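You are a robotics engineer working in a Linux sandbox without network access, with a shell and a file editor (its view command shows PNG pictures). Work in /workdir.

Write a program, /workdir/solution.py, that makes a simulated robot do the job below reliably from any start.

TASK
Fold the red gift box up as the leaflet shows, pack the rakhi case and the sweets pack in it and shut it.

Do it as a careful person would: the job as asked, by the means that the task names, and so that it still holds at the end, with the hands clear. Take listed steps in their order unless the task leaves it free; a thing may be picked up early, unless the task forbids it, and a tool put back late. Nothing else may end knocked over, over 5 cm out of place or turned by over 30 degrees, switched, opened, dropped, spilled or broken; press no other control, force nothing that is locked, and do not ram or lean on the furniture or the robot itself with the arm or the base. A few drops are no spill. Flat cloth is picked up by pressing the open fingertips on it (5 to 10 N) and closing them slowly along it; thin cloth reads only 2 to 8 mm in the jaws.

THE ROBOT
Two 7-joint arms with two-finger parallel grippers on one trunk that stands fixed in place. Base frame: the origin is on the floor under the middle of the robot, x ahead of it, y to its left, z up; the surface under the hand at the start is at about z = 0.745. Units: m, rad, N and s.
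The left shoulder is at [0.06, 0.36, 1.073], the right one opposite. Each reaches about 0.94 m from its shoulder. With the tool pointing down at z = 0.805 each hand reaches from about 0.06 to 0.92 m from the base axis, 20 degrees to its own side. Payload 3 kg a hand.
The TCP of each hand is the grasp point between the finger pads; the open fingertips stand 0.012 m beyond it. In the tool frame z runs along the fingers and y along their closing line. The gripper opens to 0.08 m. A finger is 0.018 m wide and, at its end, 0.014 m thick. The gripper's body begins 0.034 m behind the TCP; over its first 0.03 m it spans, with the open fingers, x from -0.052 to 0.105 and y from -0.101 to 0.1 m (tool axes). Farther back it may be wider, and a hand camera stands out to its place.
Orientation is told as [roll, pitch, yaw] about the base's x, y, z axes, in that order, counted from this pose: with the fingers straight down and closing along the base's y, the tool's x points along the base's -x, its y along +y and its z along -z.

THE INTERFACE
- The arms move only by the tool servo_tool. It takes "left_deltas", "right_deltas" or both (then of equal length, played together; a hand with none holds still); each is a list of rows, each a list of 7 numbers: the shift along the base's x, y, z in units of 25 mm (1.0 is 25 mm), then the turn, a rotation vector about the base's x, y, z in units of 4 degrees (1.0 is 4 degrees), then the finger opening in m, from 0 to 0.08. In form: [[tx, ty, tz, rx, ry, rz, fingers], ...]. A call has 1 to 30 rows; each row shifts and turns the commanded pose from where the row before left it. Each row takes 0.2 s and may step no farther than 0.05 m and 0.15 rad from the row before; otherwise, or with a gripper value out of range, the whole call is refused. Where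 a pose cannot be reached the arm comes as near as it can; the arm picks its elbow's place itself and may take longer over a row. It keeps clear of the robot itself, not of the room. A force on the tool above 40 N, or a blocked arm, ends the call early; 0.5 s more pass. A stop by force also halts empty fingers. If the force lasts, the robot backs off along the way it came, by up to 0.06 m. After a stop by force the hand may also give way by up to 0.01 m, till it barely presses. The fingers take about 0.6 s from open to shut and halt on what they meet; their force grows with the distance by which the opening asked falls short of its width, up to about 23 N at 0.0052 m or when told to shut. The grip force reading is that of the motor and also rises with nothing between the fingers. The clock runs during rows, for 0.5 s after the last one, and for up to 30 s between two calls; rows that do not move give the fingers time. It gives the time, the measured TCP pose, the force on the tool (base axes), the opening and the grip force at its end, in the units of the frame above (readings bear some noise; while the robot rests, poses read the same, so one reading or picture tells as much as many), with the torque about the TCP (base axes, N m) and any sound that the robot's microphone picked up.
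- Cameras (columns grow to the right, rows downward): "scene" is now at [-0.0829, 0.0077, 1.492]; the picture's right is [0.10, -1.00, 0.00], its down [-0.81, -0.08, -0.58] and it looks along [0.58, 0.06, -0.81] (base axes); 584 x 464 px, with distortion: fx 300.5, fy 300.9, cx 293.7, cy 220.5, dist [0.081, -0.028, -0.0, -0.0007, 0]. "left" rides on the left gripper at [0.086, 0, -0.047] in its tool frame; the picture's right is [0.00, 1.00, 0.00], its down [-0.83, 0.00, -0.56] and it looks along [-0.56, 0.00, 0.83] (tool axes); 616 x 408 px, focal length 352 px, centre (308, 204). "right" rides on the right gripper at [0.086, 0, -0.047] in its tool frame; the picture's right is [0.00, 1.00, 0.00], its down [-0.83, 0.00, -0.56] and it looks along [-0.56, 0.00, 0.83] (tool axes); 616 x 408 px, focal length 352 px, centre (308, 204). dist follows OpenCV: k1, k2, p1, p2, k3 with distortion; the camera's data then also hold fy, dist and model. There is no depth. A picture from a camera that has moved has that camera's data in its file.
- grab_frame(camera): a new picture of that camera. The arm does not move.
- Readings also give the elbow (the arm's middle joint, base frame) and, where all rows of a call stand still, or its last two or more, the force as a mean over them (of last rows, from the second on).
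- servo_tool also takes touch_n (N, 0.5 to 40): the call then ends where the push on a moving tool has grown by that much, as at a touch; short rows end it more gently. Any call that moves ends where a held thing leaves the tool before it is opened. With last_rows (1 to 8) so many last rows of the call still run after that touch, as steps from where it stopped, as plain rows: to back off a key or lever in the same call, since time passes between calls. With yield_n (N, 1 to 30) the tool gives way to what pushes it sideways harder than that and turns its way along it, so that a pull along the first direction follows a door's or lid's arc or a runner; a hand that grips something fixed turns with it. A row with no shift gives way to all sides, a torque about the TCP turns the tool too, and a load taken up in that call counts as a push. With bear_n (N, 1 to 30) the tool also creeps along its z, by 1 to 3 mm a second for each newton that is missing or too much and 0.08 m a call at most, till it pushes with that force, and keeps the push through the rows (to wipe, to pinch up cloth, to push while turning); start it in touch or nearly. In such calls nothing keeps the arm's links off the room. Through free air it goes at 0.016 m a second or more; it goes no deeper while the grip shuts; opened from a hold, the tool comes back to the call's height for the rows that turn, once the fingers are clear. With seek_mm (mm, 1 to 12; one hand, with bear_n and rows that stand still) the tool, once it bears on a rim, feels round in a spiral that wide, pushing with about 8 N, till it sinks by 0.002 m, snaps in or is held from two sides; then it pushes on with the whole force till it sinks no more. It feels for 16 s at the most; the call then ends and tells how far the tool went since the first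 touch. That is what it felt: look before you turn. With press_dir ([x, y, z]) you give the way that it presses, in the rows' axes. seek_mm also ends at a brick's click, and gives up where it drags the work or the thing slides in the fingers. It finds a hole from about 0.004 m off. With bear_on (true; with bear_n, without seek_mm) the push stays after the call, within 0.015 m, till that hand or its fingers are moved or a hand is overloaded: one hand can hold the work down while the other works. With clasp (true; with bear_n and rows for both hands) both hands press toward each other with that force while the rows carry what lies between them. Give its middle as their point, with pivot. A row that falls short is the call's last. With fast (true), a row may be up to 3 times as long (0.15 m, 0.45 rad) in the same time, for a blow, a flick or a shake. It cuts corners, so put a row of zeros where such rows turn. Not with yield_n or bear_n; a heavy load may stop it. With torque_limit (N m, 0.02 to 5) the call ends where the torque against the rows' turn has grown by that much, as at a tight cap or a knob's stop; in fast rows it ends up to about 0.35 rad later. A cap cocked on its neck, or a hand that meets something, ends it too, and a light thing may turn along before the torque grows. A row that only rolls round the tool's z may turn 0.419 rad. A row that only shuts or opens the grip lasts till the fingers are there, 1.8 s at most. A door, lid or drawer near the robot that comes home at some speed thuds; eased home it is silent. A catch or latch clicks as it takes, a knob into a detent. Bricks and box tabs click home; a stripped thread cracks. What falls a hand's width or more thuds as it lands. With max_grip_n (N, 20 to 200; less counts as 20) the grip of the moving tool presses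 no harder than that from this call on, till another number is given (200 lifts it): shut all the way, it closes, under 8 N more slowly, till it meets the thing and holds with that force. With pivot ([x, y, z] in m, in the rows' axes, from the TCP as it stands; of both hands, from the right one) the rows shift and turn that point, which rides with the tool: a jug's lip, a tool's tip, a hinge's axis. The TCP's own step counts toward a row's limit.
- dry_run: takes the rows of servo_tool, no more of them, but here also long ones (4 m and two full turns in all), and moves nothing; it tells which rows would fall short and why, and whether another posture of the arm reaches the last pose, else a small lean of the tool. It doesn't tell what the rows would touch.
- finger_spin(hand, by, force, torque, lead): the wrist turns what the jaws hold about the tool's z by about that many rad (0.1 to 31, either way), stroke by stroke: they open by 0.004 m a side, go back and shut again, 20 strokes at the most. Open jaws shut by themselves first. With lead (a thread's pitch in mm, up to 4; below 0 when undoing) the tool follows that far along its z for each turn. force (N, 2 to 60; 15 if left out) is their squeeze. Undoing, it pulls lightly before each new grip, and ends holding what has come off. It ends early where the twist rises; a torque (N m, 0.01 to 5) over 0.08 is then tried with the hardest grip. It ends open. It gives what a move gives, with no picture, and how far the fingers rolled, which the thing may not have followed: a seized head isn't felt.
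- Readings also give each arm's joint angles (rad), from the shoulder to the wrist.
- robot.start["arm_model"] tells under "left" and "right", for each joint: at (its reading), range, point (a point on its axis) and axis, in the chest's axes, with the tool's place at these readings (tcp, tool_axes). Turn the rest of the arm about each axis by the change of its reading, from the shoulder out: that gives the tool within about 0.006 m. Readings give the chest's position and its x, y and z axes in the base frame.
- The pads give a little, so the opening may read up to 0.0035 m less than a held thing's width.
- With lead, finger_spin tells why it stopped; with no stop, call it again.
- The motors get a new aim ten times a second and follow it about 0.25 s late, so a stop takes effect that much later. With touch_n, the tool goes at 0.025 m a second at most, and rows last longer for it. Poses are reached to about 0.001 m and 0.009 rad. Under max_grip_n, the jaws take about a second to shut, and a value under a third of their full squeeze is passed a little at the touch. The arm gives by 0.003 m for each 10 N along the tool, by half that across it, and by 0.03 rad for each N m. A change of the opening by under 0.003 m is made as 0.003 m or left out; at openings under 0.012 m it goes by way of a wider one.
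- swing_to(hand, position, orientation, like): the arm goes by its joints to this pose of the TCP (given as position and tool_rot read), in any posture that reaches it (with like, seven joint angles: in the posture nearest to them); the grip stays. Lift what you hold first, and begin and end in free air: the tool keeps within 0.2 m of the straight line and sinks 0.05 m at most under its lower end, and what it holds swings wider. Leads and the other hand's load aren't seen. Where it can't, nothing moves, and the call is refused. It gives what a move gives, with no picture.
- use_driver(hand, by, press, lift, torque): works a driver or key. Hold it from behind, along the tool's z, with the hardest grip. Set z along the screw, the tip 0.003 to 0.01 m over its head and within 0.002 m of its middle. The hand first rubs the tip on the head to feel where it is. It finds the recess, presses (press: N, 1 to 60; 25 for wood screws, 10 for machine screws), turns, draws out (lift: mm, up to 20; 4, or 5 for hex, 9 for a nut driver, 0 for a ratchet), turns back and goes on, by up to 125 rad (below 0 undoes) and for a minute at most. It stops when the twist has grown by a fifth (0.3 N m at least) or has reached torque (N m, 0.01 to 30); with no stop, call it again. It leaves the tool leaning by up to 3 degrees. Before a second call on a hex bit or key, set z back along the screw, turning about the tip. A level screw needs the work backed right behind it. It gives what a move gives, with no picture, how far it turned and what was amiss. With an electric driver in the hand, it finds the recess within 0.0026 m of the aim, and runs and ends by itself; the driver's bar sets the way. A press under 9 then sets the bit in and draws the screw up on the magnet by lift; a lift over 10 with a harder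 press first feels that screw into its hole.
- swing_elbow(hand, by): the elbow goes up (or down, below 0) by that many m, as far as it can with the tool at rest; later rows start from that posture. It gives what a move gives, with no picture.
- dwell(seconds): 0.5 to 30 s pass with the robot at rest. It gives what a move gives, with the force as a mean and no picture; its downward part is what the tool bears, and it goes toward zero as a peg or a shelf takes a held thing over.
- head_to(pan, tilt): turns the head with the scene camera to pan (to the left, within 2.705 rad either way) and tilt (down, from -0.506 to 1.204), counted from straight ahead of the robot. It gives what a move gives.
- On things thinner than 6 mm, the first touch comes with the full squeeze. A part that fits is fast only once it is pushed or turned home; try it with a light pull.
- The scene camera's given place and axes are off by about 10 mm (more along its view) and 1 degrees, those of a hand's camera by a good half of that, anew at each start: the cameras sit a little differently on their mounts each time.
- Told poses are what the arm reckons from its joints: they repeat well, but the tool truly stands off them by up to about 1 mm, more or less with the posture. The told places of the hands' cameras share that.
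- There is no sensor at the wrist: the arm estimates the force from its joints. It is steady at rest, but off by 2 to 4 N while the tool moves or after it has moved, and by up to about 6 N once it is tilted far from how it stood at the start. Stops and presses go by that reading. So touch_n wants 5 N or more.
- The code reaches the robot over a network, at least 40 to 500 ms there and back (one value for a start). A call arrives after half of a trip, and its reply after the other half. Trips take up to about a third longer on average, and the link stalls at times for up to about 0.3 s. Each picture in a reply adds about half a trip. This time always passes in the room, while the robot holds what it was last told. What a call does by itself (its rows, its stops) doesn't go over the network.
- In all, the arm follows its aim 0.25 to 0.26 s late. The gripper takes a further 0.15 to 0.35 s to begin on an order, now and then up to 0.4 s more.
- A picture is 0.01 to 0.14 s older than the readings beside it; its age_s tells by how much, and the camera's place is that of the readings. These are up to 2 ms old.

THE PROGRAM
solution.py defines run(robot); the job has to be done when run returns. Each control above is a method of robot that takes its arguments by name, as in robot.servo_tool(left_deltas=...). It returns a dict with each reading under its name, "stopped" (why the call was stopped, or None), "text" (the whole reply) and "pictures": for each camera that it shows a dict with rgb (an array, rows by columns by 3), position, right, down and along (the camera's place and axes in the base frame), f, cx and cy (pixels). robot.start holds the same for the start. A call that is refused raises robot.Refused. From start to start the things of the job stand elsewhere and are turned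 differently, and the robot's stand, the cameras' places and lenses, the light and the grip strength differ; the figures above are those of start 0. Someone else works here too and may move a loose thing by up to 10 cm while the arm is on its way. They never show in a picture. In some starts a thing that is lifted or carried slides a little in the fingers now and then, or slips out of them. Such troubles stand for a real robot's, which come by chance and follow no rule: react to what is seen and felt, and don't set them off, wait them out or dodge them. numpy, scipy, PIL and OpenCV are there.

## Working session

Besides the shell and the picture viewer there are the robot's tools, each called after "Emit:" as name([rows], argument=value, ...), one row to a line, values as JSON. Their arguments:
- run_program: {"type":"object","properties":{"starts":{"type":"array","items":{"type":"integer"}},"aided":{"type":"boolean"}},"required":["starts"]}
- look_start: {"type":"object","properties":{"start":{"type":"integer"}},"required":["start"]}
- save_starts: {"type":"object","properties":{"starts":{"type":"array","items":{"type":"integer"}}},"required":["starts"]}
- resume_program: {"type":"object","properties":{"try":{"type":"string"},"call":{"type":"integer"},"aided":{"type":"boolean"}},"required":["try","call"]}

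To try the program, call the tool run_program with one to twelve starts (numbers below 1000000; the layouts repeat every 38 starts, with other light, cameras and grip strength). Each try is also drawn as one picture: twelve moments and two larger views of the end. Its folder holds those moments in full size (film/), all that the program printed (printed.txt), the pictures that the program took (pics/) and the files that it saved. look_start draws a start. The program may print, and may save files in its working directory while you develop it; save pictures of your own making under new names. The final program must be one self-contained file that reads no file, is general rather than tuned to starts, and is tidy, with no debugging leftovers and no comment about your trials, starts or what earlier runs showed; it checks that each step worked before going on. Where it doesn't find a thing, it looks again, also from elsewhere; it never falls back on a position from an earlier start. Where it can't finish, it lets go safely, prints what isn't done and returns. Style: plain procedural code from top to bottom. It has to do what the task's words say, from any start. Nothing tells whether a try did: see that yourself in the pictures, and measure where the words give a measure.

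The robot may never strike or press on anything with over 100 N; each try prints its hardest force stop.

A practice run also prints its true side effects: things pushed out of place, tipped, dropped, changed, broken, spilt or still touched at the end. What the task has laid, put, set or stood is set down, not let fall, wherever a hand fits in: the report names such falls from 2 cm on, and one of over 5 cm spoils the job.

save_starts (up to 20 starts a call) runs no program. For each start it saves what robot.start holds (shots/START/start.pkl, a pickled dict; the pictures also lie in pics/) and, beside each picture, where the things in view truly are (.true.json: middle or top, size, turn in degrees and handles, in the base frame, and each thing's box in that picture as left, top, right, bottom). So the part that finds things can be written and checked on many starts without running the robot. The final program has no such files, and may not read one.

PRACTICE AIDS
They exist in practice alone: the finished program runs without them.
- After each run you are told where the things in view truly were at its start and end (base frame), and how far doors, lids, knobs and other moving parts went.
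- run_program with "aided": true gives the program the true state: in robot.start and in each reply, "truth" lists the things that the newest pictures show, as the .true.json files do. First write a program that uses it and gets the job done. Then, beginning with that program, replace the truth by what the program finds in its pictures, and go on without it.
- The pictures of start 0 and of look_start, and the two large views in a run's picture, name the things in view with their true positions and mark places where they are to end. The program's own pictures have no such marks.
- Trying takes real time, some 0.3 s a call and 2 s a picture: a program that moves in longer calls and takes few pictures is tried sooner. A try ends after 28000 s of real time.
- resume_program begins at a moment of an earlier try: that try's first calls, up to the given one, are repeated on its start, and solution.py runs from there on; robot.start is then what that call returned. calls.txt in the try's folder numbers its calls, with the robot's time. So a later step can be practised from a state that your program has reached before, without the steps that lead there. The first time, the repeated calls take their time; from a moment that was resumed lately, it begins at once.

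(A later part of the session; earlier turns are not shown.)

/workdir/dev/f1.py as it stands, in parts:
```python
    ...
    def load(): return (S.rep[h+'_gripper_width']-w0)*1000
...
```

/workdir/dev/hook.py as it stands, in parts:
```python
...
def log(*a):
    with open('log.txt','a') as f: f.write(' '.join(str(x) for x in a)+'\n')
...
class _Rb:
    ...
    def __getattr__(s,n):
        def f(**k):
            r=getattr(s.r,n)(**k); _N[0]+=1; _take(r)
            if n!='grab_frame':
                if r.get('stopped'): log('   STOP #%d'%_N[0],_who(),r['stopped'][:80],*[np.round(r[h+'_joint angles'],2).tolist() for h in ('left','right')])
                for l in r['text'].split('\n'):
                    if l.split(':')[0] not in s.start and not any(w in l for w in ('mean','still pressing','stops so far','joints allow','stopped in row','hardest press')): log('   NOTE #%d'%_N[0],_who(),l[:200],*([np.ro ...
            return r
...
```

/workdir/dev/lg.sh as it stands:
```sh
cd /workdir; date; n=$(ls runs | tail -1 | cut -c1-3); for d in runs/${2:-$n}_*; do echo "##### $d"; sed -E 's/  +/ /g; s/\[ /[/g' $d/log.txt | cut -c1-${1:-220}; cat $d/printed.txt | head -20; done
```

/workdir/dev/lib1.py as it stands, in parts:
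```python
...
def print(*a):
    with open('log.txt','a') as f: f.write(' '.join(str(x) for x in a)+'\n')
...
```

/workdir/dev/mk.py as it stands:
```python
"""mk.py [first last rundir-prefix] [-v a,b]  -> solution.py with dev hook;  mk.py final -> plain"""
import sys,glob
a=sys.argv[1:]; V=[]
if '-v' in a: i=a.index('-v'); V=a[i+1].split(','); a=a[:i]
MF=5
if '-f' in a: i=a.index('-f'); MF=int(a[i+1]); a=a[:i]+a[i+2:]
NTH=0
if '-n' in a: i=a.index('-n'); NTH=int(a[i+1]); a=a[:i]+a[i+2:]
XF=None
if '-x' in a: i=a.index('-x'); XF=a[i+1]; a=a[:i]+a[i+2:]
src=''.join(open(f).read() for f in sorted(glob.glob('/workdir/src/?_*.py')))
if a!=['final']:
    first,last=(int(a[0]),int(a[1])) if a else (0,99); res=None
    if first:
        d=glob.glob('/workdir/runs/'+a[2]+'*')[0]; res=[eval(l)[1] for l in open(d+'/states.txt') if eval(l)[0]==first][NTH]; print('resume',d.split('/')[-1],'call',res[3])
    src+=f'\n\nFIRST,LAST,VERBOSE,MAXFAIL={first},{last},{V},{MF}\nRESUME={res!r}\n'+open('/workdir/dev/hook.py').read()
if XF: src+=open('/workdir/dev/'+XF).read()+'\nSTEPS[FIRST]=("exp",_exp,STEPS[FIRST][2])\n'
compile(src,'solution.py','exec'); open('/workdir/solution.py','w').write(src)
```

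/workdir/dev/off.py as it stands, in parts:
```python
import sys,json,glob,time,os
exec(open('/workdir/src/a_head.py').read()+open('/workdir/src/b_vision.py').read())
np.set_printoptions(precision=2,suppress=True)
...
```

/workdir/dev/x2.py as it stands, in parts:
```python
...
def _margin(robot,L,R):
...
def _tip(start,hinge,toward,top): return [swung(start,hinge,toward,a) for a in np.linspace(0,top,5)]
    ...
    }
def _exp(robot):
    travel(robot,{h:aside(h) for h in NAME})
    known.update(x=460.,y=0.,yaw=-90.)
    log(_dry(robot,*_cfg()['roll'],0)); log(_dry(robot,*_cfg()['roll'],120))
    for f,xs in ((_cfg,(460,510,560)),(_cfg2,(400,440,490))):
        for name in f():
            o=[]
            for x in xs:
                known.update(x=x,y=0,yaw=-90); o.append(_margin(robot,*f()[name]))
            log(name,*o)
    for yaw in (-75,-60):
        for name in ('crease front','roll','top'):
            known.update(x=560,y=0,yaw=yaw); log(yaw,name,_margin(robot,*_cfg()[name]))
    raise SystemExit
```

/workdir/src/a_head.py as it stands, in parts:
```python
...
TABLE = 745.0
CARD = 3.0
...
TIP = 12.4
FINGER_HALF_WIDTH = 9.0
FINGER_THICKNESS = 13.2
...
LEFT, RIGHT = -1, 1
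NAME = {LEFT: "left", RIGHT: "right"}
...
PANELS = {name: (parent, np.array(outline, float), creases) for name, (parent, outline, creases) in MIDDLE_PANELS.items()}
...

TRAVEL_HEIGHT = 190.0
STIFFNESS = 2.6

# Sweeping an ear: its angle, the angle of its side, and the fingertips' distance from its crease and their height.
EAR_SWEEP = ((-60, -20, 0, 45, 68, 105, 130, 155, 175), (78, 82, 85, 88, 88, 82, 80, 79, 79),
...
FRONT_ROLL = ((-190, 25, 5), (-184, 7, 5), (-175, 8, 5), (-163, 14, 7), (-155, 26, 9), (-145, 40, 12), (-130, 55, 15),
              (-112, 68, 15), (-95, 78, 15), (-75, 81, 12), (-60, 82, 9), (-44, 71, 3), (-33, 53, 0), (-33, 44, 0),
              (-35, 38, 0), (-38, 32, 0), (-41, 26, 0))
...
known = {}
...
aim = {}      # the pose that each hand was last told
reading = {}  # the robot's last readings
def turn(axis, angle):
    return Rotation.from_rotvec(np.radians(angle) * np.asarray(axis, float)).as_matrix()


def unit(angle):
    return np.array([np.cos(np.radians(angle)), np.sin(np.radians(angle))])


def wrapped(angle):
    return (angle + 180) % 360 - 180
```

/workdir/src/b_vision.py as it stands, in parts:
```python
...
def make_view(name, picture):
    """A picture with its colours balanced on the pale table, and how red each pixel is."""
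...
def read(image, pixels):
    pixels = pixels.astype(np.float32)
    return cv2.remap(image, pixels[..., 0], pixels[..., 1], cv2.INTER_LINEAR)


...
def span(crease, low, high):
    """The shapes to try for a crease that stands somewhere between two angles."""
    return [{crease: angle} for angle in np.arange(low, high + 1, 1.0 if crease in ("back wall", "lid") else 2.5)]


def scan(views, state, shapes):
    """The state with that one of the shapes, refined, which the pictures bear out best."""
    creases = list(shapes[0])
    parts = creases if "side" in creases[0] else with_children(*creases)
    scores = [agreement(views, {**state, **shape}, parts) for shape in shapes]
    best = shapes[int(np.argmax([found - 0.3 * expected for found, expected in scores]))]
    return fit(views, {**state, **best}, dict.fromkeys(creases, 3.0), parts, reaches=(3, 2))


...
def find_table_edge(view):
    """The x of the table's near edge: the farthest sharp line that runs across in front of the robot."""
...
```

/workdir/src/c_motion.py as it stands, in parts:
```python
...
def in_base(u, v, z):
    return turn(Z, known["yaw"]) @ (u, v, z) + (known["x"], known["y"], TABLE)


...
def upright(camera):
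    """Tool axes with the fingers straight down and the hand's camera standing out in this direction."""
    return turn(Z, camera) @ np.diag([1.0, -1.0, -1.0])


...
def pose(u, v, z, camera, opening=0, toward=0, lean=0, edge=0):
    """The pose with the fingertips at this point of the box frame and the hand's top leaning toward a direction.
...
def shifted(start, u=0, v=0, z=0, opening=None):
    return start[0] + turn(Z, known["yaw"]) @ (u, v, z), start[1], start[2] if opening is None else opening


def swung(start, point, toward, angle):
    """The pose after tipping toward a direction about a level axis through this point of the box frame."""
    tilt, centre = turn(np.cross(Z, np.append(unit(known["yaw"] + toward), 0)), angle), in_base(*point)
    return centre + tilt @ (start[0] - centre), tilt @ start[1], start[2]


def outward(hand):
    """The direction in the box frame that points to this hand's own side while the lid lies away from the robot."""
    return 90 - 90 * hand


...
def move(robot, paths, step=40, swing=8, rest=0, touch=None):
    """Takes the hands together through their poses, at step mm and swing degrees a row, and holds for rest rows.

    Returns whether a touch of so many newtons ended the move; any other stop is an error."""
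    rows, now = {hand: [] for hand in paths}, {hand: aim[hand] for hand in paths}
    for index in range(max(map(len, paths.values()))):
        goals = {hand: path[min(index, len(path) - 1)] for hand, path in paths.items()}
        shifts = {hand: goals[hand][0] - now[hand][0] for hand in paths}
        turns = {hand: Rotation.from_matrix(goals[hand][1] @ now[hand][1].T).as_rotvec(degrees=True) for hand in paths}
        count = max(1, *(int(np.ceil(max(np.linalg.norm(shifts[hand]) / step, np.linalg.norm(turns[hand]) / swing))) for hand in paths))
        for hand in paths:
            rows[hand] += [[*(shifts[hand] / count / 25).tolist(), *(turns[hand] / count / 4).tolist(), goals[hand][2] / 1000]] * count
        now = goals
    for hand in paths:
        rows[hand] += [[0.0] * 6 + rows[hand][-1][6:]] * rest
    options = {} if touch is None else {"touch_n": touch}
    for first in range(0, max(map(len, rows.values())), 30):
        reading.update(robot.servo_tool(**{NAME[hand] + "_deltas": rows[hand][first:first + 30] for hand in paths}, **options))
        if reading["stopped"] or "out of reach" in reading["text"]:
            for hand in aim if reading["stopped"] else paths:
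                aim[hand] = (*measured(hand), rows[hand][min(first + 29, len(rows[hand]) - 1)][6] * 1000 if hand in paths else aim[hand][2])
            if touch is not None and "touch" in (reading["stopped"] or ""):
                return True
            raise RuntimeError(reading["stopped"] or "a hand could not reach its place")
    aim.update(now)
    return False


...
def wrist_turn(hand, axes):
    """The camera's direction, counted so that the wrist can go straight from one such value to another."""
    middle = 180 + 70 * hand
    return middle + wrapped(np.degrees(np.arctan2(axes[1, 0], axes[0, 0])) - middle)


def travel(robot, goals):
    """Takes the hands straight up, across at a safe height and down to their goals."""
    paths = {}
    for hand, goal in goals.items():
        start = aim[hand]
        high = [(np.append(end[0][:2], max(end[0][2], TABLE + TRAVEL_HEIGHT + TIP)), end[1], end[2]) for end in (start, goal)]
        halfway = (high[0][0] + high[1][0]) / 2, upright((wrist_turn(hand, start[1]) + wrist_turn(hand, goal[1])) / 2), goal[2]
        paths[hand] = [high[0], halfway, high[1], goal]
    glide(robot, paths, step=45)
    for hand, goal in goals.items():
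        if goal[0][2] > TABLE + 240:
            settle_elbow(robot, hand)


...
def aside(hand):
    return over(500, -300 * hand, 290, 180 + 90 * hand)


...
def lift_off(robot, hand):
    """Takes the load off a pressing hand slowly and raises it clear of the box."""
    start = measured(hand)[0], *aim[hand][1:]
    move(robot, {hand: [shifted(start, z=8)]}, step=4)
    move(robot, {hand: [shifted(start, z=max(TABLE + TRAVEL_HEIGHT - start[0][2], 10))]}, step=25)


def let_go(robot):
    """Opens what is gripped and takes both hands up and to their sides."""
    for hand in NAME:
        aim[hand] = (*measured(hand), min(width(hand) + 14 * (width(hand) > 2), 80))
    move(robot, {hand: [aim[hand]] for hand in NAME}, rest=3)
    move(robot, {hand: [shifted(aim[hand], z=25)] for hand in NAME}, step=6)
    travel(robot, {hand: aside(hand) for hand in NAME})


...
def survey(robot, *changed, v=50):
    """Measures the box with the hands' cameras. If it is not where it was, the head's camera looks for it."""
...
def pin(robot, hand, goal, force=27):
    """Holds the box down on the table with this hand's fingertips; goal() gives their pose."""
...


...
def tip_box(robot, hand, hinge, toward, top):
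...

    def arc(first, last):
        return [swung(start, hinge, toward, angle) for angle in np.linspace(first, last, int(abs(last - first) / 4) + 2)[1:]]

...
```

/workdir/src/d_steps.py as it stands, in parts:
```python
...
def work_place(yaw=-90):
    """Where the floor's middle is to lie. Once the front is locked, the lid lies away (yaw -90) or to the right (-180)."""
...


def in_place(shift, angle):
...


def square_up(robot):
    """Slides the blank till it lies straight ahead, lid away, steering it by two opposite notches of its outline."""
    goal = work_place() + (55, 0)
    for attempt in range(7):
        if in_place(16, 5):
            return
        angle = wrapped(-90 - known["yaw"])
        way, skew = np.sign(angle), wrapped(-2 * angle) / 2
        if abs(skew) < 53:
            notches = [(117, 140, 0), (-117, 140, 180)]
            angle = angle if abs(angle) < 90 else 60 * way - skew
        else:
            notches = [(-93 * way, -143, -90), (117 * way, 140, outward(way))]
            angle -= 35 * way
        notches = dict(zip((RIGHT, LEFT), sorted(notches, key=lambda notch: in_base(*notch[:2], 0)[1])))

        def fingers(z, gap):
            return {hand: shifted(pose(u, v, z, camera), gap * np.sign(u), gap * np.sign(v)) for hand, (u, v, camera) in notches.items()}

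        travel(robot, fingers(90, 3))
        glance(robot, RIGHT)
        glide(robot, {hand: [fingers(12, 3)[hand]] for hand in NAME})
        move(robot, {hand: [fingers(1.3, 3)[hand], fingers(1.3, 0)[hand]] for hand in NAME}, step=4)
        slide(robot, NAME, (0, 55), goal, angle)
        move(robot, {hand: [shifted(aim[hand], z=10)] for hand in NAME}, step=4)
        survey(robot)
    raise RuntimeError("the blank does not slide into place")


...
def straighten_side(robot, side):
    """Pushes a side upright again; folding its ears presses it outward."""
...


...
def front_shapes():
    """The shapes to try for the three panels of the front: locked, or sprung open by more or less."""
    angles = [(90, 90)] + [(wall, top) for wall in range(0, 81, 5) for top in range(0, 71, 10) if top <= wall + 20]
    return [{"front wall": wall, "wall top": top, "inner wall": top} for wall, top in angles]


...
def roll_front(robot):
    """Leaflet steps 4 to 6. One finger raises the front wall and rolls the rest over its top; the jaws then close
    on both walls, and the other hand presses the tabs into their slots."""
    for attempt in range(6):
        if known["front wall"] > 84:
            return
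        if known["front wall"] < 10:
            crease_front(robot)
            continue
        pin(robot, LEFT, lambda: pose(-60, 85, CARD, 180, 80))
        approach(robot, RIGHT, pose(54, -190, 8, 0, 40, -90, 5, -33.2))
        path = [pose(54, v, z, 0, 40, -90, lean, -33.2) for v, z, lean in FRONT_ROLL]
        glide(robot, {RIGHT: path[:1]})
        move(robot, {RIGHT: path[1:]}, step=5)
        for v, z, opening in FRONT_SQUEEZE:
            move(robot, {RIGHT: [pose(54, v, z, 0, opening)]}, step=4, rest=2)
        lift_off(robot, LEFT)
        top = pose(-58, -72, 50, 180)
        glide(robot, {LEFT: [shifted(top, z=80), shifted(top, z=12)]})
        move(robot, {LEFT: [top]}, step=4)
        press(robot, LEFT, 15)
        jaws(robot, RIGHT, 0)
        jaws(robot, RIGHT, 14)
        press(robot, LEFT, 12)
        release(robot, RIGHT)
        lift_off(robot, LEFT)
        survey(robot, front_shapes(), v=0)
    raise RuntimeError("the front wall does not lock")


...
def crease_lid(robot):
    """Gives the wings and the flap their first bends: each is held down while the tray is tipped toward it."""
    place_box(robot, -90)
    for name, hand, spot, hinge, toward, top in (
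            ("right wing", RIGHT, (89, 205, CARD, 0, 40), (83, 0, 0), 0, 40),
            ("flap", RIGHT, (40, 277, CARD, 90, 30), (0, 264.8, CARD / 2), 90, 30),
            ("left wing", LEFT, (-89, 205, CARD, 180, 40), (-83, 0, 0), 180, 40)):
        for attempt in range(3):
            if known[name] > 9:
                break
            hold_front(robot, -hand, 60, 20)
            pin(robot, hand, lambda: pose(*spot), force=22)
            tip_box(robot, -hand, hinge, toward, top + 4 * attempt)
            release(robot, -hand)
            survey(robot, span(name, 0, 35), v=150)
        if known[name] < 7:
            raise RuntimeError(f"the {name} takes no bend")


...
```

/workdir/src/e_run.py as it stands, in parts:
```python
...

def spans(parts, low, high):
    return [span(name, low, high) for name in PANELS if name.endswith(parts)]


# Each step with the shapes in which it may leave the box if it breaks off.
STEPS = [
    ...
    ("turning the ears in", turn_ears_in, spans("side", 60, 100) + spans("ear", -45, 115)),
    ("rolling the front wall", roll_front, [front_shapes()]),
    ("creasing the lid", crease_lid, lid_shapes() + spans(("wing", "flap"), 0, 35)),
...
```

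Emit:
run_program(starts=[22])

```text
start 22: the program ran to its end; ended at 68 s after 168 calls; force stops 0; side effects: none; picture: runs/071_start22/film.png
truly, at the start (base frame, m): red gift box middle [0.568, -0.075, 0.746], turned -62.0 degrees; rakhi case middle [0.61, 0.304, 0.754], turned -78.0 degrees; red gift box inside top [0.57, -0.074, 0.748], turned -62.0 degrees; sweets pack middle [0.645, -0.256, 0.754], turned 82.0 degrees; red gift box right front ear middle [0.527, -0.215, 0.746], turned to -0.0 degrees (shut 90.0, open 0.0); red gift box right side middle [0.617, -0.167, 0.746], turned to 0.0 degrees (shut 90.0, open 0.0); red gift box front wall middle [0.48, -0.121, 0.746], turned to -0.0 degrees (shut 90.0, open 0.0); red gift box wall top middle [0.457, -0.133, 0.746], turned to -0.0 degrees (shut 90.0, open 0.0); red gift box inner wall middle [0.435, -0.145, 0.746], turned to 0.0 degrees (shut 90.0, open 0.0); red gift box right back ear middle [0.704, -0.121, 0.746], turned to 0.0 degrees (shut 90.0, open 0.0); red gift box left back ear middle [0.607, 0.063, 0.746], turned to 0.0 degrees (shut 90.0, open 0.0); red gift box left lid wing middle [0.698, 0.1, 0.746], turned to 0.0 degrees (shut 90.0, open 0.0); red gift box back wall middle [0.656, -0.029, 0.746], turned to -0.0 degrees (shut 90.0, open 0.0); red gift box left side middle [0.52, 0.017, 0.746], turned to 0.0 degrees (shut 90.0, open 0.0); red gift box left front ear middle [0.43, -0.031, 0.746], turned to -0.0 degrees (shut 90.0, open 0.0); red gift box right lid wing middle [0.786, -0.067, 0.746], turned to 0.0 degrees (shut 90.0, open 0.0)
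truly, at the end (base frame, m): red gift box middle [0.568, -0.075, 0.746], turned -62.0 degrees; rakhi case middle [0.61, 0.304, 0.754], turned -78.0 degrees; red gift box inside top [0.57, -0.074, 0.748], turned -62.0 degrees; sweets pack middle [0.645, -0.256, 0.754], turned 82.0 degrees; red gift box right front ear middle [0.527, -0.215, 0.746], turned to -0.0 degrees (shut 90.0, open 0.0); red gift box inner wall middle [0.435, -0.145, 0.746], turned to 0.0 degrees (shut 90.0, open 0.0); red gift box wall top middle [0.457, -0.133, 0.746], turned to -0.0 degrees (shut 90.0, open 0.0); red gift box right side middle [0.617, -0.167, 0.746], turned to 0.0 degrees (shut 90.0, open 0.0); red gift box front wall middle [0.48, -0.121, 0.746], turned to -0.0 degrees (shut 90.0, open 0.0); red gift box left back ear middle [0.607, 0.063, 0.746], turned to 0.0 degrees (shut 90.0, open 0.0); red gift box right back ear middle [0.704, -0.121, 0.746], turned to 0.0 degrees (shut 90.0, open 0.0); red gift box left front ear middle [0.43, -0.031, 0.746], turned to -0.0 degrees (shut 90.0, open 0.0); red gift box left lid wing middle [0.698, 0.1, 0.746], turned to 0.0 degrees (shut 90.0, open 0.0); red gift box left side middle [0.52, 0.017, 0.746], turned to 0.0 degrees (shut 90.0, open 0.0); red gift box back wall middle [0.656, -0.029, 0.746], turned to -0.0 degrees (shut 90.0, open 0.0); orange t-shirt middle [0.821, 0.455, 0.777], its own corners (two of the hem, then the upper outer ends) [[0.742, 0.45, 0.746], [0.814, 0.458, 0.746], [0.87, 0.356, 0.746], [0.766, 0.532, 0.746]], the middle of its top edge [0.905, 0.432, 0.75], 20% lying open
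truly, parts that move: red gift box right front ear turns from 90 (shut) to 0 (open) degrees: -0 at the start, -0 to -0 on the way, -0 at the end; red gift box right side turns from 90 (shut) to 0 (open) degrees: 0 at the start, 0 to 0 on the way, 0 at the end; red gift box front wall turns from 90 (shut) to 0 (open) degrees: -0 at the start, -0 to -0 on the way, -0 at the end; red gift box wall top turns from 90 (shut) to 0 (open) degrees: -0 at the start, -0 to -0 on the way, -0 at the end; red gift box inner wall turns from 90 (shut) to 0 (open) degrees: 0 at the start, 0 to 0 on the way, 0 at the end; red gift box right back ear turns from 90 (shut) to 0 (open) degrees: 0 at the start, 0 to 0 on the way, 0 at the end; red gift box left back ear turns from 90 (shut) to 0 (open) degrees: 0 at the start, 0 to 0 on the way, 0 at the end; red gift box left lid wing turns from 90 (shut) to 0 (open) degrees: 0 at the start, 0 to 0 on the way, 0 at the end
```

```bash
cd /workdir && bash dev/lg.sh 400
```

```text
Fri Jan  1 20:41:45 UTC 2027
##### runs/071_start22
== step 0 _exp t=0 call=0 
 NOTE #2 every row is in reach
every row is in reach
 NOTE #3 right hand would fall short: row 7, 8, 9, 10 (row 7: the arm would meet the other arm; short by 0.043 m and 0.052 rad; another posture of the arm reaches the last pose)
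right hand would fall short: row 7, 8, 9, 10 (row 7: the arm would meet the other arm; short by 0.043 m and 0.052 rad; another posture of the arm reaches the last pose)
 NOTE #4 every row is in reach
 NOTE #5 right hand would fall short: row 6, 7 (row 6: the arm would meet the other arm; short by 0.017 m and 0.0 rad; another posture of the arm reaches the last pose)
 NOTE #6 right hand would fall short: row 7 (row 7: the arm would meet the other arm; short by 0.005 m and 0.052 rad; another posture of the arm reaches the last pose)
 NOTE #7 every row is in reach
 NOTE #8 every row is in reach
 NOTE #9 every row is in reach
 NOTE #10 right hand would fall short: row 6, 7 (row 6: the arm would meet the other arm; short by 0.017 m and 0.0 rad; another posture of the arm reaches the last pose)
 NOTE #11 right hand would fall short: row 7 (row 7: the arm would meet the other arm; short by 0.005 m and 0.052 rad; another posture of the arm reaches the last pose)
 NOTE #12 every row is in reach
 NOTE #13 every row is in reach
 NOTE #14 every row is in reach
 NOTE #15 right hand would fall short: row 6, 7 (row 6: the arm would meet the other arm; short by 0.017 m and 0.0 rad; another posture of the arm reaches the last pose)
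 NOTE #16 right hand would fall short: row 7 (row 7: the arm would meet the other arm; short by 0.006 m and 0.052 rad; another posture of the arm reaches the last pose)
 NOTE #17 every row is in reach
 NOTE #18 every row is in reach
fold side 50(7) 50(7) 50(7)
 NOTE #19 every row is in reach
 NOTE #20 right hand would fall short: row 6 (row 6: the arm would meet the other arm; short by 0.012 m and 0.0 rad; another posture of the arm reaches the last pose)
 NOTE #21 every row is in reach
 NOTE #22 every row is in reach
 NOTE #23 every row is in reach
 NOTE #24 every row is in reach
 NOTE #25 right hand would fall short: row 6 (row 6: the arm would meet the other arm; short by 0.011 m and 0.0 rad; another posture of the arm reaches the last pose)
 NOTE #26 every row is in reach
 NOTE #27 every row is in reach
 NOTE #28 every row is in reach
 NOTE #29 every row is in reach
 NOTE #30 right hand would fall short: row 6 (row 6: the arm would meet the other arm; short by 0.011 m and 0.0 rad; another posture of the arm reaches the last pose)
 NOTE #31 every row is in reach
 NOTE #32 every row is in reach
 NOTE #33 every row is in reach
ear back 74(6) 74(6) 74(6)
 NOTE #34 every row is in reach
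 NOTE #35 right hand would fall short: row 5, 6, 7 (row 5: the arm would meet the other arm; short by 0.031 m and 0.0 rad; another posture of the arm reaches the last pose)
 NOTE #36 every row is in reach
 NOTE #37 right hand would fall short: row 5, 6, 7 (row 5: the arm would meet the other arm; short by 0.029 m and 0.0 rad; another posture of the arm reaches the last pose)
 NOTE #38 right hand would fall short: row 5, 6 (row 5: the arm would meet the other arm; short by 0.018 m and 0.0 rad; another posture of the arm reaches the last pose)
 NOTE #39 every row is in reach
 NOTE #40 right hand would fall short: row 4, 5, 6, 7 (row 4: the arm would meet the other arm; short by 0.026 m and 0.0 rad; another posture of the arm reaches the last pose)
 NOTE #41 right hand would fall short: row 4, 5, 6, 7 (row 4: the arm would meet the other arm; short by 0.006 m and 0.0 rad; another posture of the arm reaches the last pose)
 NOTE #42 every row is in reach
 NOTE #43 right hand would fall short: row 5, 6, 7 (row 5: the arm would meet the other arm; short by 0.029 m and 0.0 rad; another posture of the arm reaches the last pose)
 NOTE #44 every row is in reach
 NOTE #45 right hand would fall short: row 4, 5, 6, 7 (row 4: the arm would meet the other arm; short by 0.036 m and 0.0 rad; another posture of the arm reaches the last pose)
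 NOTE #46 right hand would fall short: row 4, 5, 6, 7 (row 4: the arm would meet the other arm; short by 0.015 m and 0.0 rad; another posture of the arm reaches the last pose)
 NOTE #47 right hand would fall short: row 4, 5, 6, 7 (row 4: the arm would meet the other arm; short by 0.005 m and 0.0 rad; another posture of the arm reaches the last pose)
 NOTE #48 every row is in reach
ear front 56(5) 44(5) 38(4)
 NOTE #49 every row is in reach
 NOTE #50 right hand would fall short: row 7 (row 7: the arm would meet the other arm; short by 0.018 m and 0.105 rad; another posture of the arm reaches the last pose)
 NOTE #51 right hand would fall short: row 7 (row 7: the arm would meet the other arm; short by 0.009 m and 0.052 rad; another posture of the arm reaches the last pose)
 NOTE #52 every row is in reach
 NOTE #53 right hand would fall short: row 7 (row 7: the arm would meet the other arm; short by 0.005 m and 0.035 rad; another posture of the arm reaches the last pose)
 NOTE #54 every row is in reach
 NOTE #55 right hand would fall short: row 7 (row 7: the arm would meet the other arm; short by 0.018 m and 0.105 rad; another posture of the arm reaches the last pose)
 NOTE #56 right hand would fall short: row 7 (row 7: the arm would meet the other arm; short by 0.009 m and 0.052 rad; another posture of the arm reaches the last pose)
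 NOTE #57 every row is in reach
 NOTE #58 right hand would fall short: row 7 (row 7: the arm would meet the other arm; short by 0.004 m and 0.035 rad; another posture of the arm reaches the last pose)
 NOTE #59 every row is in reach
 NOTE #60 right hand would fall short: row 7 (row 7: the arm would meet the other arm; short by 0.017 m and 0.105 rad; another posture of the arm reaches the last pose)
 NOTE #61 right hand would fall short: row 7 (row 7: the arm would meet the other arm; short by 0.008 m and 0.052 rad; another posture of the arm reaches the last pose)
 NOTE #62 every row is in reach
 NOTE #63 right hand would fall short: row 7 (row 7: the arm would meet the other arm; short by 0.004 m and 0.035 rad; another posture of the arm reaches the last pose)
crease front 44(7) 44(7) 44(7)
 NOTE #64 right hand would fall short: row 7, 8, 9, 10 (row 7: the arm would meet the other arm; short by 0.015 m and 0.017 rad; another posture of the arm reaches the last pose)
 NOTE #65 right hand would fall short: row 9 (row 9: the arm would meet the other arm; short by 0.005 m and 0.0 rad; another posture of the arm reaches the last pose)
 NOTE #66 right hand would fall short: row 2, 7, 8, 9, 10 (row 2: joint 2, 4 at its end (1 is at the shoulder); short by 0.07 m and 0.07 rad; another posture of the arm reaches the last pose)
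 NOTE #67 right hand would fall short: row 2, 7, 8, 9, 10 (row 2: joint 2, 4 at its end (1 is at the shoulder); short by 0.08 m and 0.087 rad; another posture of the arm reaches the last pose)
 NOTE #68 right hand would fall short: row 2, 8, 9, 10 (row 2: joint 2, 4 at its end (1 is at the shoulder); short by 0.09 m and 0.087 rad; another posture of the arm reaches the last pose)
 NOTE #69 right hand would fall short: row 7, 8, 9, 10 (row 7: the arm would meet the other arm; short by 0.02 m and 0.017 rad; another posture of the arm reaches the last pose)
 NOTE #70 every row is in reach
 NOTE #71 right hand would fall short: row 8, 9, 10 (row 8: the arm would meet the other arm; short by 0.023 m and 0.105 rad; another posture of the arm reaches the last pose)
 NOTE #72 every row is in reach
 NOTE #73 every row is in reach
 NOTE #74 right hand would fall short: row 7, 8, 9, 10 (row 7: the arm would meet the other arm; short by 0.026 m and 0.035 rad; another posture of the arm reaches the last pose)
 NOTE #75 every row is in reach
 NOTE #76 right hand would fall short: row 8, 9, 10 (row 8: the arm would meet the other arm; short by 0.034 m and 0.157 rad; another posture of the arm reaches the last pose)
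 NOTE #77 every row is in reach
 NOTE #78 right hand would fall short: row 8, 9, 10 (row 8: the arm would meet the other arm; short by 0.022 m and 0.105 rad; another posture of the arm reaches the last pose)
roll -64!(2) 2(8) -4(8)
 NOTE #79 right hand would fall short: row 3 (row 3: the arm would meet the other arm; short by 0.012 m and 0.0 rad; another posture of the arm reaches the last pose)
 NOTE #80 every row is in reach
 NOTE #81 every row is in reach
 NOTE #82 every row is in reach
 NOTE #83 left hand would fall short: row 3 (row 3: the arm would meet the other arm; short by 0.006 m and 0.0 rad; another posture of the arm reaches the last pose)
 NOTE #84 right hand would fall short: row 3 (row 3: the arm would meet the other arm; short by 0.012 m and 0.0 rad; another posture of the arm reaches the last pose)
 NOTE #85 every row is in reach
 NOTE #86 every row is in reach
 NOTE #87 every row is in reach
 NOTE #88 left hand would fall short: row 3 (row 3: the arm would meet the other arm; short by 0.006 m and 0.0 rad; another posture of the arm reaches the last pose)
 NOTE #89 every row is in reach
 NOTE #90 left hand would fall short: row 3 (row 3: the arm would meet the other arm; short by 0.042 m and 0.0 rad; another posture of the arm reaches the last pose)
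 NOTE #90 right hand would fall short: row 3 (row 3: the arm would meet the other arm; short by 0.026 m and 0.0 rad; another posture of the arm reaches the last pose)
 NOTE #91 left hand would fall short: row 3 (row 3: the arm would meet the other arm; short by 0.014 m and 0.0 rad; another posture of the arm reaches the last pose)
 NOTE #91 right hand would fall short: row 3 (row 3: the arm would meet the other arm; short by 0.014 m and 0.0 rad; another posture of the arm reaches the last pose)
 NOTE #92 left hand would fall short: row 3 (row 3: the arm would meet the other arm; short by 0.025 m and 0.0 rad; another posture of the arm reaches the last pose)
 NOTE #92 right hand would fall short: row 3 (row 3: the arm would meet the other arm; short by 0.011 m and 0.0 rad; another posture of the arm reaches the last pose)
 NOTE #93 left hand would fall short: row 3 (row 3: the arm would meet the other arm; short by 0.019 m and 0.0 rad; another posture of the arm reaches the last pose)
top 20(3) 20(3) 32(3)
 NOTE #94 every row is in reach
 NOTE #95 every row is in reach
 NOTE #96 every row is in reach
 NOTE #97 every row is in reach
 NOTE #98 every row is in reach
 NOTE #99 every row is in reach
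 NOTE #100 every row is in reach
 NOTE #101 every row is in reach
 NOTE #102 every row is in reach
 NOTE #103 every row is in reach
 NOTE #104 every row is in reach
 NOTE #105 left hand would fall short: row 5, 6, 7 (row 5: the arm would meet the other arm; short by 0.014 m and 0.087 rad; another posture of the arm reaches the last pose)
 NOTE #106 every row is in reach
 NOTE #107 left hand would fall short: row 6 (row 6: the arm would meet the other arm; short by 0.014 m and 0.087 rad; another posture of the arm reaches the last pose)
 NOTE #108 every row is in reach
wing 122() 122() 62(6)
 NOTE #109 left hand would fall short: row 7 (row 7: the arm would meet the other arm; short by 0.028 m and 0.087 rad; another posture of the arm reaches the last pose)
 NOTE #110 every row is in reach
 NOTE #111 every row is in reach
 NOTE #112 every row is in reach
 NOTE #113 left hand would fall short: row 7 (row 7: the arm would meet the other arm; short by 0.015 m and 0.035 rad; another posture of the arm reaches the last pose)
 NOTE #114 left hand would fall short: row 7 (row 7: the arm would meet the other arm; short by 0.039 m and 0.105 rad; another posture of the arm reaches the last pose)
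 NOTE #115 every row is in reach
 NOTE #116 every row is in reach
 NOTE #117 left hand would fall short: row 7 (row 7: the arm would meet the other arm; short by 0.012 m and 0.035 rad; another posture of the arm reaches the last pose)
 NOTE #118 every row is in reach
 NOTE #119 left hand would fall short: row 6, 7 (row 6: the arm would meet the other arm; short by 0.005 m and 0.017 rad; another posture of the arm reaches the last pose)
 NOTE #120 every row is in reach
 NOTE #121 every row is in reach
 NOTE #122 left hand would fall short: row 7 (row 7: the arm would meet the other arm; short by 0.03 m and 0.087 rad; another posture of the arm reaches the last pose)
 NOTE #123 left hand would fall short: row 7 (row 7: the arm would meet the other arm; short by 0.015 m and 0.035 rad; another posture of the arm reaches the last pose)
flap 20(7) 14(7) 8(7)
 NOTE #124 every row is in reach
 NOTE #125 right hand would fall short: row 5, 6 (row 5: the arm would meet the other arm; short by 0.021 m and 0.0 rad; another posture of the arm reaches the last pose)
 NOTE #126 right hand would fall short: row 6 (row 6: the arm would meet the other arm; short by 0.009 m and 0.087 rad; another posture of the arm reaches the last pose)
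 NOTE #127 right hand would fall short: row 6 (row 6: the arm would meet the other arm; short by 0.004 m and 0.035 rad; another posture of the arm reaches the last pose)
 NOTE #128 every row is in reach
 NOTE #129 every row is in reach
 NOTE #130 right hand would fall short: row 5, 6 (row 5: the arm would meet the other arm; short by 0.011 m and 0.0 rad; another posture of the arm reaches the last pose)
 NOTE #131 right hand would fall short: row 6 (row 6: the arm would meet the other arm; short by 0.008 m and 0.087 rad; another posture of the arm reaches the last pose)
 NOTE #132 right hand would fall short: row 6 (row 6: the arm would meet the other arm; short by 0.005 m and 0.052 rad; another posture of the arm reaches the last pose)
 NOTE #133 every row is in reach
 NOTE #134 every row is in reach
 NOTE #135 right hand would fall short: row 5, 6 (row 5: the arm would meet the other arm; short by 0.011 m and 0.0 rad; another posture of the arm reaches the last pose)
 NOTE #136 right hand would fall short: row 6 (row 6: the arm would meet the other arm; short by 0.009 m and 0.087 rad; another posture of the arm reaches the last pose)
 NOTE #137 right hand would fall short: row 6 (row 6: the arm would meet the other arm; short by 0.005 m and 0.052 rad; another posture of the arm reaches the last pose)
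 NOTE #138 every row is in reach
fold wing 38(6) 38(6) 38(6)
 NOTE #139 every row is in reach
 NOTE #140 right hand would fall short: row 7 (row 7: the arm would meet the other arm; short by 0.007 m and 0.052 rad; another posture of the arm reaches the last pose)
 NOTE #141 every row is in reach
 NOTE #142 right hand would fall short: row 7 (row 7: the arm would meet the other arm; short by 0.004 m and 0.035 rad; another posture of the arm reaches the last pose)
 NOTE #143 every row is in reach
-75 crease front 62(7)
 NOTE #144 right hand would fall short: row 8, 9, 10 (row 8: the arm would meet the other arm; short by 0.033 m and 0.14 rad; another posture of the arm reaches the last pose)
 NOTE #145 every row is in reach
 NOTE #146 every row is in reach
 NOTE #147 every row is in reach
 NOTE #148 right hand would fall short: row 8, 9, 10 (row 8: the arm would meet the other arm; short by 0.01 m and 0.052 rad; another posture of the arm reaches the last pose)
-75 roll 20(8)
 NOTE #149 every row is in reach
 NOTE #150 left hand would fall short: row 3 (row 3: the arm would meet the other arm; short by 0.042 m and 0.0 rad; another posture of the arm reaches the last pose)
 NOTE #150 right hand would fall short: row 3 (row 3: the arm would meet the other arm; short by 0.026 m and 0.0 rad; another posture of the arm reaches the last pose)
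 NOTE #151 left hand would fall short: row 3 (row 3: the arm would meet the other arm; short by 0.014 m and 0.0 rad; another posture of the arm reaches the last pose)
 NOTE #151 right hand would fall short: row 3 (row 3: the arm would meet the other arm; short by 0.014 m and 0.0 rad; another posture of the arm reaches the last pose)
 NOTE #152 left hand would fall short: row 3 (row 3: the arm would meet the other arm; short by 0.025 m and 0.0 rad; another posture of the arm reaches the last pose)
 NOTE #153 left hand would fall short: row 3 (row 3: the arm would meet the other arm; short by 0.019 m and 0.0 rad; another posture of the arm reaches the last pose)
-75 top 32(3)
 NOTE #154 every row is in reach
 NOTE #155 right hand would fall short: row 6, 7 (row 6: the arm would meet the other arm; short by 0.023 m and 0.14 rad; another posture of the arm reaches the last pose)
 NOTE #156 right hand would fall short: row 5, 6, 7 (row 5: the arm would meet the other arm; short by 0.006 m and 0.035 rad; another posture of the arm reaches the last pose)
 NOTE #157 right hand would fall short: row 5, 6, 7 (row 5: the arm would meet the other arm; short by 0.006 m and 0.035 rad; another posture of the arm reaches the last pose)
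 NOTE #158 every row is in reach
-60 crease front 38(5)
 NOTE #159 every row is in reach
 NOTE #160 right hand would fall short: row 7, 8, 9, 10 (row 7: the arm would meet the other arm; short by 0.035 m and 0.052 rad; another posture of the arm reaches the last pose)
 NOTE #161 every row is in reach
 NOTE #162 right hand would fall short: row 8, 9, 10 (row 8: the arm would meet the other arm; short by 0.022 m and 0.105 rad; another posture of the arm reaches the last pose)
 NOTE #163 right hand would fall short: row 8, 9, 10 (row 8: the arm would meet the other arm; short by 0.007 m and 0.035 rad; another posture of the arm reaches the last pose)
-60 roll 56(8)
 NOTE #164 left hand would fall short: row 3 (row 3: the arm would meet the other arm; short by 0.014 m and 0.0 rad; another posture of the arm reaches the last pose)
 NOTE #165 every row is in reach
 NOTE #166 every row is in reach
 NOTE #167 every row is in reach
 NOTE #168 left hand would fall short: row 3 (row 3: the arm would meet the other arm; short by 0.017 m and 0.0 rad; another posture of the arm reaches the last pose)
-60 top 20(3)
END t=4 edge None
```

```bash
cd /workdir && sed -i "s/if n!='grab_frame':/if n not in ('grab_frame','dry_run'):/" dev/hook.py && sed -n '4,14p' runs/070_start0/log.txt | cut -c1-150; sed -n '128,152p' runs/070_start0/calls.txt | tr '\n' ';' ; cat > dev/fk.py <<'EOF'
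import pickle,numpy as np
from scipy.spatial.transform import Rotation as Ro
np.set_printoptions(precision=1,suppress=True)
M=pickle.load(open('/workdir/shots/22/start.pkl','rb'))['arm_model']
def fk(h,q):
    m=M[h]; R=np.eye(3); t=np.zeros(3); pts=[]
    for a,p,ax,qq in zip(m['at'],m['point'],m['axis'],q):
        p=np.array(p); pts.append(R@p+t); r=Ro.from_rotvec((qq-a)*np.array(ax)).as_matrix(); t=t+R@(p-r@p); R=R@r
    o=np.array([0,0,1073.]); A=R@np.array(m['tool_axes']).T
    return 1000*(R@np.array(m['tcp'])+t)+o,A,1000*np.array(pts)+o
EOF
python3 - <<'EOF'
import sys; sys.path.insert(0,'/workdir/dev')
from fk import *
for h,q in (('left',[-0.06,0.45,0.52,2.52,0.68,0.14,-1.89]),('right',[0.42,0.54,0.22,2.3,-0.34,0.33,-0.59]),('left',[0.55, 0.29, 0.2, 2.58, -0.06, 0.32, -0.76]),('right',[0.44, 0.72, 0.02, 1.35, -0.01, 1.07, -2.7])):
    p,A,pts=fk(h,q); print(h,p+12.4*A[:,2]-(0,0,745),np.round(A[:,2]*57.3),'elbow',pts[3],'wrist',pts[4])
EOF
grep -n -B3 -A3 'STOP #333' runs/070_start17/log.txt | cut -c1-150; sed -n '318,334p' runs/070_start17/calls.txt | tr '\n' ';'
```

```text
#71 t=109 survey ok=0.91 box(462,13,-93) err(0.2,0.5,-0.4)  0.1s
== step 3 raise_sides t=109 call=71 
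#87 t=143 survey ok=0.88 box(461,12,-93) err(0.3,0.5,-0.4) LS=1/1 RS=6/6 0.2s
#103 t=178 survey ok=0.91 box(461,17,-93) err(0.4,-0.1,-0.4) LS=7/6 RS=8/8 0.2s
#122 t=212 survey ok=0.91 box(461,17,-93) err(0.8,0.4,-0.2) RS=82/83 RFE=-0/-0 RBE=-0/-0 0.5s
#141 t=247 survey ok=0.92 box(460,17,-93) err(0.3,0.2,-0.2) RS=89/89 RFE=-22/-22 RBE=-22/-22 0.5s
   STOP #151 fold<raise_sides stopped in row 7 (right hand): the force on the tool passed its limit at 40 N (t [-0.06, 0.45, 0.52, 2.52, 0.68, 0.14, -
FAIL #151 RuntimeError('stopped in row 7 (right hand): the force on the tool passed its limit at 40 N (the readings are from after the stop); the comm
#158 t=270 survey ok=0.92 box(461,12,-93) err(0.8,-0.0,-0.1) LS=12/12 RS=89/89 LFE=0/0 RFE=-21/-22 LBE=1/1 RBE=-22/-22 0.8s
== step 3 raise_sides t=270 call=158 LS=12 RS=89 RFE=-22 RBE=-22
#177 t=305 survey ok=0.92 box(460,12,-93) err(0.3,0.1,-0.2) LS=83/82 LFE=-0/-1 LBE=-0/-1 0.5s
128 221.9 s servo_tool;129 221.9 s grab_frame;130 223.4 s servo_tool;131 224.7 s servo_tool;132 229.2 s servo_tool;133 236.7 s dwell;134 238.5 s servo_tool;135 239.4 s servo_tool;136 241.0 s servo_tool;137 242.9 s servo_tool;138 245.3 s servo_tool;139 247.1 s swing_to;140 247.2 s grab_frame;141 247.3 s grab_frame;142 249.9 s servo_tool;143 250.0 s grab_frame;144 251.4 s servo_tool;145 252.8 s servo_tool;146 254.3 s servo_tool;147 256.5 s servo_tool;148 256.5 s grab_frame;149 257.9 s servo_tool;150 259.3 s servo_tool;151 261.1 s servo_tool;152 262.4 s servo_tool;left [466.  145.2  17.2] [ -1. -18. -54.] elbow [ 264.   331.2 1326.4] wrist [384.7 193.7 978.8]
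right [455.2 -34.    0.3] [ -0.   0. -57.] elbow [ 264.1 -249.2 1302.7] wrist [ 403.4 -105.4  964.7]
left [365.9  56.2  38.9] [ -3.   0. -57.] elbow [ 194.5  258.3 1352.7] wrist [ 317.1  119.2 1006.4]
right [720.3 -36.4 180.5] [ -0.   0. -57.] elbow [ 304.  -243.4 1256.2] wrist [ 641.6  -76.5 1144.8]
25-  #304 glance right [1.5 0.2 0.2] box(441,-1,-89) err(0.4,-1.6,-0.3)
26-#317 t=626 survey ok=0.93 box(442,-1,-89) err(0.8,-0.9,0.5) RW=18/18 0.3s
27-  #325 glance right [ 1.2 -0.6  0. ] box(442,-1,-89) err(1.2,-0.8,-0.3)
28:   STOP #333 tip_box<crease_lid stopped in row 10 (left hand): the force on the tool passed its limit at 40 N (t [0.55, 0.29, 0.2, 2.58, -0.06, 0.3
29-FAIL #333 RuntimeError('stopped in row 10 (left hand): the force on the tool passed its limit at 40 N (the readings are from after the stop); the c
30-#339 t=670 survey ok=0.91 box(444,-1,-89) err(0.9,0.3,-0.1) BW=0/0 LID=1 LW=-2/1 RW=15/18 FL=3 0.8s
31-== step 6 crease_lid t=670 call=339 WT=85 IW=94 LID=3 RW=18 FL=10
318 630.0 s servo_tool;319 630.2 s grab_frame;320 631.7 s servo_tool;321 633.8 s servo_tool;322 634.9 s servo_tool;323 636.8 s servo_tool;324 640.8 s servo_tool;325 641.0 s grab_frame;326 642.7 s servo_tool;327 644.2 s servo_tool;328 645.7 s servo_tool;329 652.0 s servo_tool;330 654.4 s servo_tool;331 656.1 s servo_tool;332 658.2 s servo_tool;333 660.9 s servo_tool;334 663.0 s servo_tool;
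```

```bash
cd /workdir && python3 - <<'EOF'
p='src/c_motion.py'; s=open(p).read()
s=s.replace('''"touch" in (reading["stopped"] or "")''','''"as was asked" in (reading["stopped"] or "")''')
s=s.replace('''def travel(robot, goals):
    """Takes the hands straight up, across at a safe height and down to their goals."""
    paths = {}
    for hand, goal in goals.items():
        start = aim[hand]
        high = [(np.append(end[0][:2], max(end[0][2], TABLE + TRAVEL_HEIGHT + TIP)), end[1], end[2]) for end in (start, goal)]
''','''def from_shoulder(hand, place):
    return place[:2] - (60, -360 * hand)


def raised(hand, start):
    """The pose at a safe height over this one, drawn in if the arm does not reach there."""
    out = from_shoulder(hand, start[0])
    place = start[0][:2] - out * max(1 - REACH / np.linalg.norm(out), 0)
    return np.append(place, max(start[0][2], TABLE + TRAVEL_HEIGHT + TIP)), *start[1:]


def travel(robot, goals):
    """Takes the hands straight up, across at a safe height and down to their goals."""
    paths = {}
    for hand, goal in goals.items():
        start = aim[hand]
        high = raised(hand, start), raised(hand, goal)
''')
s=s.replace('''    move(robot, {hand: [aim[hand]] for hand in NAME}, rest=3)
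    move(robot, {hand: [shifted(aim[hand], z=25)] for hand in NAME}, step=6)
    travel''','''    with suppress(RuntimeError):
        move(robot, {hand: [aim[hand]] for hand in NAME}, rest=3)
        move(robot, {hand: [shifted(aim[hand], z=25)] for hand in NAME}, step=6)
    travel''')
a=s.index('    def arc(first, last):'); 
s=s[:a]+'''    def swing(last, **options):
        first = np.degrees(Rotation.from_matrix(aim[hand][1] @ start[1].T).magnitude())
        angles = np.linspace(first, last, int(abs(last - first) / 4) + 2)[1:]
        move(robot, {hand: [swung(start, hinge, toward, angle) for angle in angles]}, **options)

    with suppress(RuntimeError):
        swing(top, step=15, rest=12)
        swing(0.6 * top, step=15)
    if aim[-hand][0][2] < TABLE + 50:
        lift_off(robot, -hand)
    swing(4, step=15)
    swing(0, step=4, touch=12)


'''
open(p,'w').write(s)

p='src/a_head.py'; s=open(p).read()
s=s.replace('TRAVEL_HEIGHT = 190.0\n','TRAVEL_HEIGHT = 190.0\nREACH = 785.0\n')
s=s.replace('''# Sweeping an ear:''','''# Opposite notches in the blank's outline that take a fingertip each: u, v and the direction of the hand's camera.
NOTCHES = (((117, 140, 0), (-117, 140, 180)), ((117, 140, 0), (-93, -143, -90)), ((93, -143, -90), (-117, 140, 180)))
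# Sweeping an ear:''')
open(p,'w').write(s)

p='src/d_steps.py'; s=open(p).read()
a=s.index('def square_up(robot):'); b=s.index('        def fingers(z, gap):')
s=s[:a]+'''def plan_slide(goal):
    """The notch for each hand and the turn that bring the blank farthest toward its place, with the arms in reach
    and side by side all the way."""
    start, wanted = in_base(0, 55, 0)[:2], wrapped(-90 - known["yaw"])

    def room(notches, angle, share):
        spots = {hand: start + share * (goal - start) + (turn(Z, known["yaw"] + share * angle) @ (u, v - 55, 0))[:2]
                 for hand, (u, v, _) in notches.items()}
        reaches = [np.linalg.norm(from_shoulder(hand, spot)) for hand, spot in spots.items()]
        return min(spots[LEFT][1] - spots[RIGHT][1] - 150, REACH - max(reaches), min(reaches) - 300)

    plans = [(dict(zip(hands, pair)), angle) for pair in NOTCHES for hands in ((LEFT, RIGHT), (RIGHT, LEFT))
             for angle in np.linspace(wanted, 0, 13)]
    rooms = [min(room(*plan, share) for share in (0, 0.25, 0.5, 0.75, 1)) for plan in plans]
    return plans[int(np.argmax([abs(angle) + (0.05 if space > 0 else 20) * space for (_, angle), space in zip(plans, rooms)]))]


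def square_up(robot):
    """Slides the blank till it lies straight ahead, lid away, steering it by two opposite notches of its outline."""
    goal = work_place() + (55, 0)
    for attempt in range(7):
        if in_place(16, 5):
            return
        notches, angle = plan_slide(goal)

'''+s[b:]
s=s.replace('''    angles = [(90, 90)] + [(wall, top) for wall in range(0, 81, 5) for top in range(0, 71, 10) if top <= wall + 20]
    return [{"front wall": wall, "wall top": top, "inner wall": top} for wall, top in angles]''','''    angles = [(wall, top, inner) for wall in range(0, 66, 5) for top in range(0, 61, 15) for inner in range(0, 76, 15)
              if max(top, inner) <= 2 * wall - 30 or top == inner == 0]
    return [dict(zip(("front wall", "wall top", "inner wall"), shape)) for shape in angles + [(90, 90, 90)]]''')
s=s.replace('''        pin(robot, LEFT, lambda: pose(-60, 85, CARD, 180, 80))
''','''        for side in NAME:
            if known[NAME[side] + " side"] < 85:
                pin(robot, -side, lambda: pose(-58 * side, 85, CARD, outward(-side), 80), force=22)
                straighten_side(robot, side)
                lift_off(robot, -side)
        pin(robot, LEFT, lambda: pose(-66, 85, CARD, 180, 80, 180, 12, FINGER_HALF_WIDTH))
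''')
s=s.replace('''        lift_off(robot, LEFT)
        survey(robot, front_shapes(), v=0)
    raise''','''        lift_off(robot, LEFT)
        survey(robot, front_shapes(), *spans("side", 65, 95), v=0)
    raise''')
s=s.replace('''("flap", RIGHT, (40, 277, CARD, 90, 30),''','''("flap", RIGHT, (58, 277, CARD, 90, 0, 0, 14, FINGER_THICKNESS),''')
open(p,'w').write(s)

p='src/e_run.py'; s=open(p).read()
sp='''def spans(parts, low, high):
    return [span(name, low, high) for name in PANELS if name.endswith(parts)]


'''
s=s.replace(sp,'')
s=s.replace('roll_front, [front_shapes()])','roll_front, [front_shapes()] + spans("side", 65, 95))')
open(p,'w').write(s)
p='src/b_vision.py'; s=open(p).read()
s=s.replace('def scan(views',sp+'def scan(views')
open(p,'w').write(s)
EOF
python3 dev/mk.py final && cat > /tmp/t.py <<'EOF'
import sys,glob,json,pickle; sys.path.insert(0,'/workdir')
import numpy as np, solution as S
rng=np.random.default_rng(0)
print(len(S.front_shapes()))
def boxof(i):
    for f in glob.glob(f'/workdir/shots/{i}/**/*scene*.true.json',recursive=True):
        t=json.load(open(f)); t=t['things'] if isinstance(t,dict) else t
        b=[x for x in t if x['name']=='red gift box'][0]; return 1000*b['centre'][0],1000*b['centre'][1],b['yaw']
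bad=0;n=0
for i in range(38):
    x,y,yaw=boxof(i)
    v=S.make_view('scene',pickle.load(open(f'/workdir/shots/{i}/start.pkl','rb'))['pictures']['scene'])
    S.known.update({name: 0.0 for name in S.PANELS},rocked=0); S.known.update({(c,k):0. for c in S.CAMERAS for k in range(6)})
    edge=S.find_table_edge(v) or 345
    for d in range(20):
        sh=(0,0) if d==0 else 100*S.unit(rng.uniform(0,360))
        S.known.update(x=x+sh[0],y=y+sh[1],yaw=yaw,edge=edge); o=[]; worst=0
        for a in range(7):
            if S.in_place(16,5): break
            goal=S.work_place()+(55,0); nt,ang=S.plan_slide(goal)
            r=max(np.linalg.norm(S.from_shoulder(h,S.in_base(u,vv,0))) for h,(u,vv,c) in nt.items()); worst=max(worst,r)
            w=[S.wrist_turn(h,S.upright(S.known['yaw']+c))-(180+70*h) for h,(u,vv,c) in nt.items()]
            o.append('%s%.0f r%.0f w%.0f,%.0f'%([k for k,p in enumerate(S.NOTCHES) if set(p)==set(nt.values())],ang,r,*w))
            S.known['yaw']=S.wrapped(S.known['yaw']+ang); S.known['x'],S.known['y']=goal-(S.turn(S.Z,S.known['yaw'])@(0,55,0))[:2]
        n+=1; bad+=worst>800 or a==6
        if d==0 and (len(o)>1 or worst>760): print(i,round(x),round(y),yaw,edge,o)
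print(bad,n)
EOF
python3 /tmp/t.py
```

```text
184
3 686 69 117.0 413.0 ['[2]76 r725 w-83,47', '[1]76 r634 w-56,-6']
16 588 28 124.0 301.0 ['[2]73 r620 w-76,54', '[1]73 r513 w-53,-3']
0 760
```

```bash
cd /workdir && python3 - <<'EOF'
s=open('dev/x2.py').read()
s=s[:s.index('def _exp')]+'''def _exp(robot):
    travel(robot,{h:aside(h) for h in NAME})
    def roll(l): return [pose(-66,85,CARD,180,80,180,l,9)],[pose(54,v,z,0,40,-90,lean,-33.2) for v,z,lean in FRONT_ROLL[7::2]]+[pose(54,-73,7,0,12)]
    def flap(l): return _tip(pose(-60,-73.2,20,180,10),(0,264.8,1.5),90,34),[pose(58,277,CARD,90,0,0,l,13.2)]
    for f,xs,ls in ((roll,(460,510,560),(8,12)),(flap,(400,440,490),(8,14))):
        for l in ls:
            o=[]
            for x in xs:
                known.update(x=x,y=0,yaw=-90); o.append(_margin(robot,*f(l)))
            log(f.__name__,l,*o)
    raise SystemExit
'''
open('dev/x2.py','w').write(s)
EOF
python3 dev/mk.py 0 0 -x x2.py
```

```text
(no output)
```

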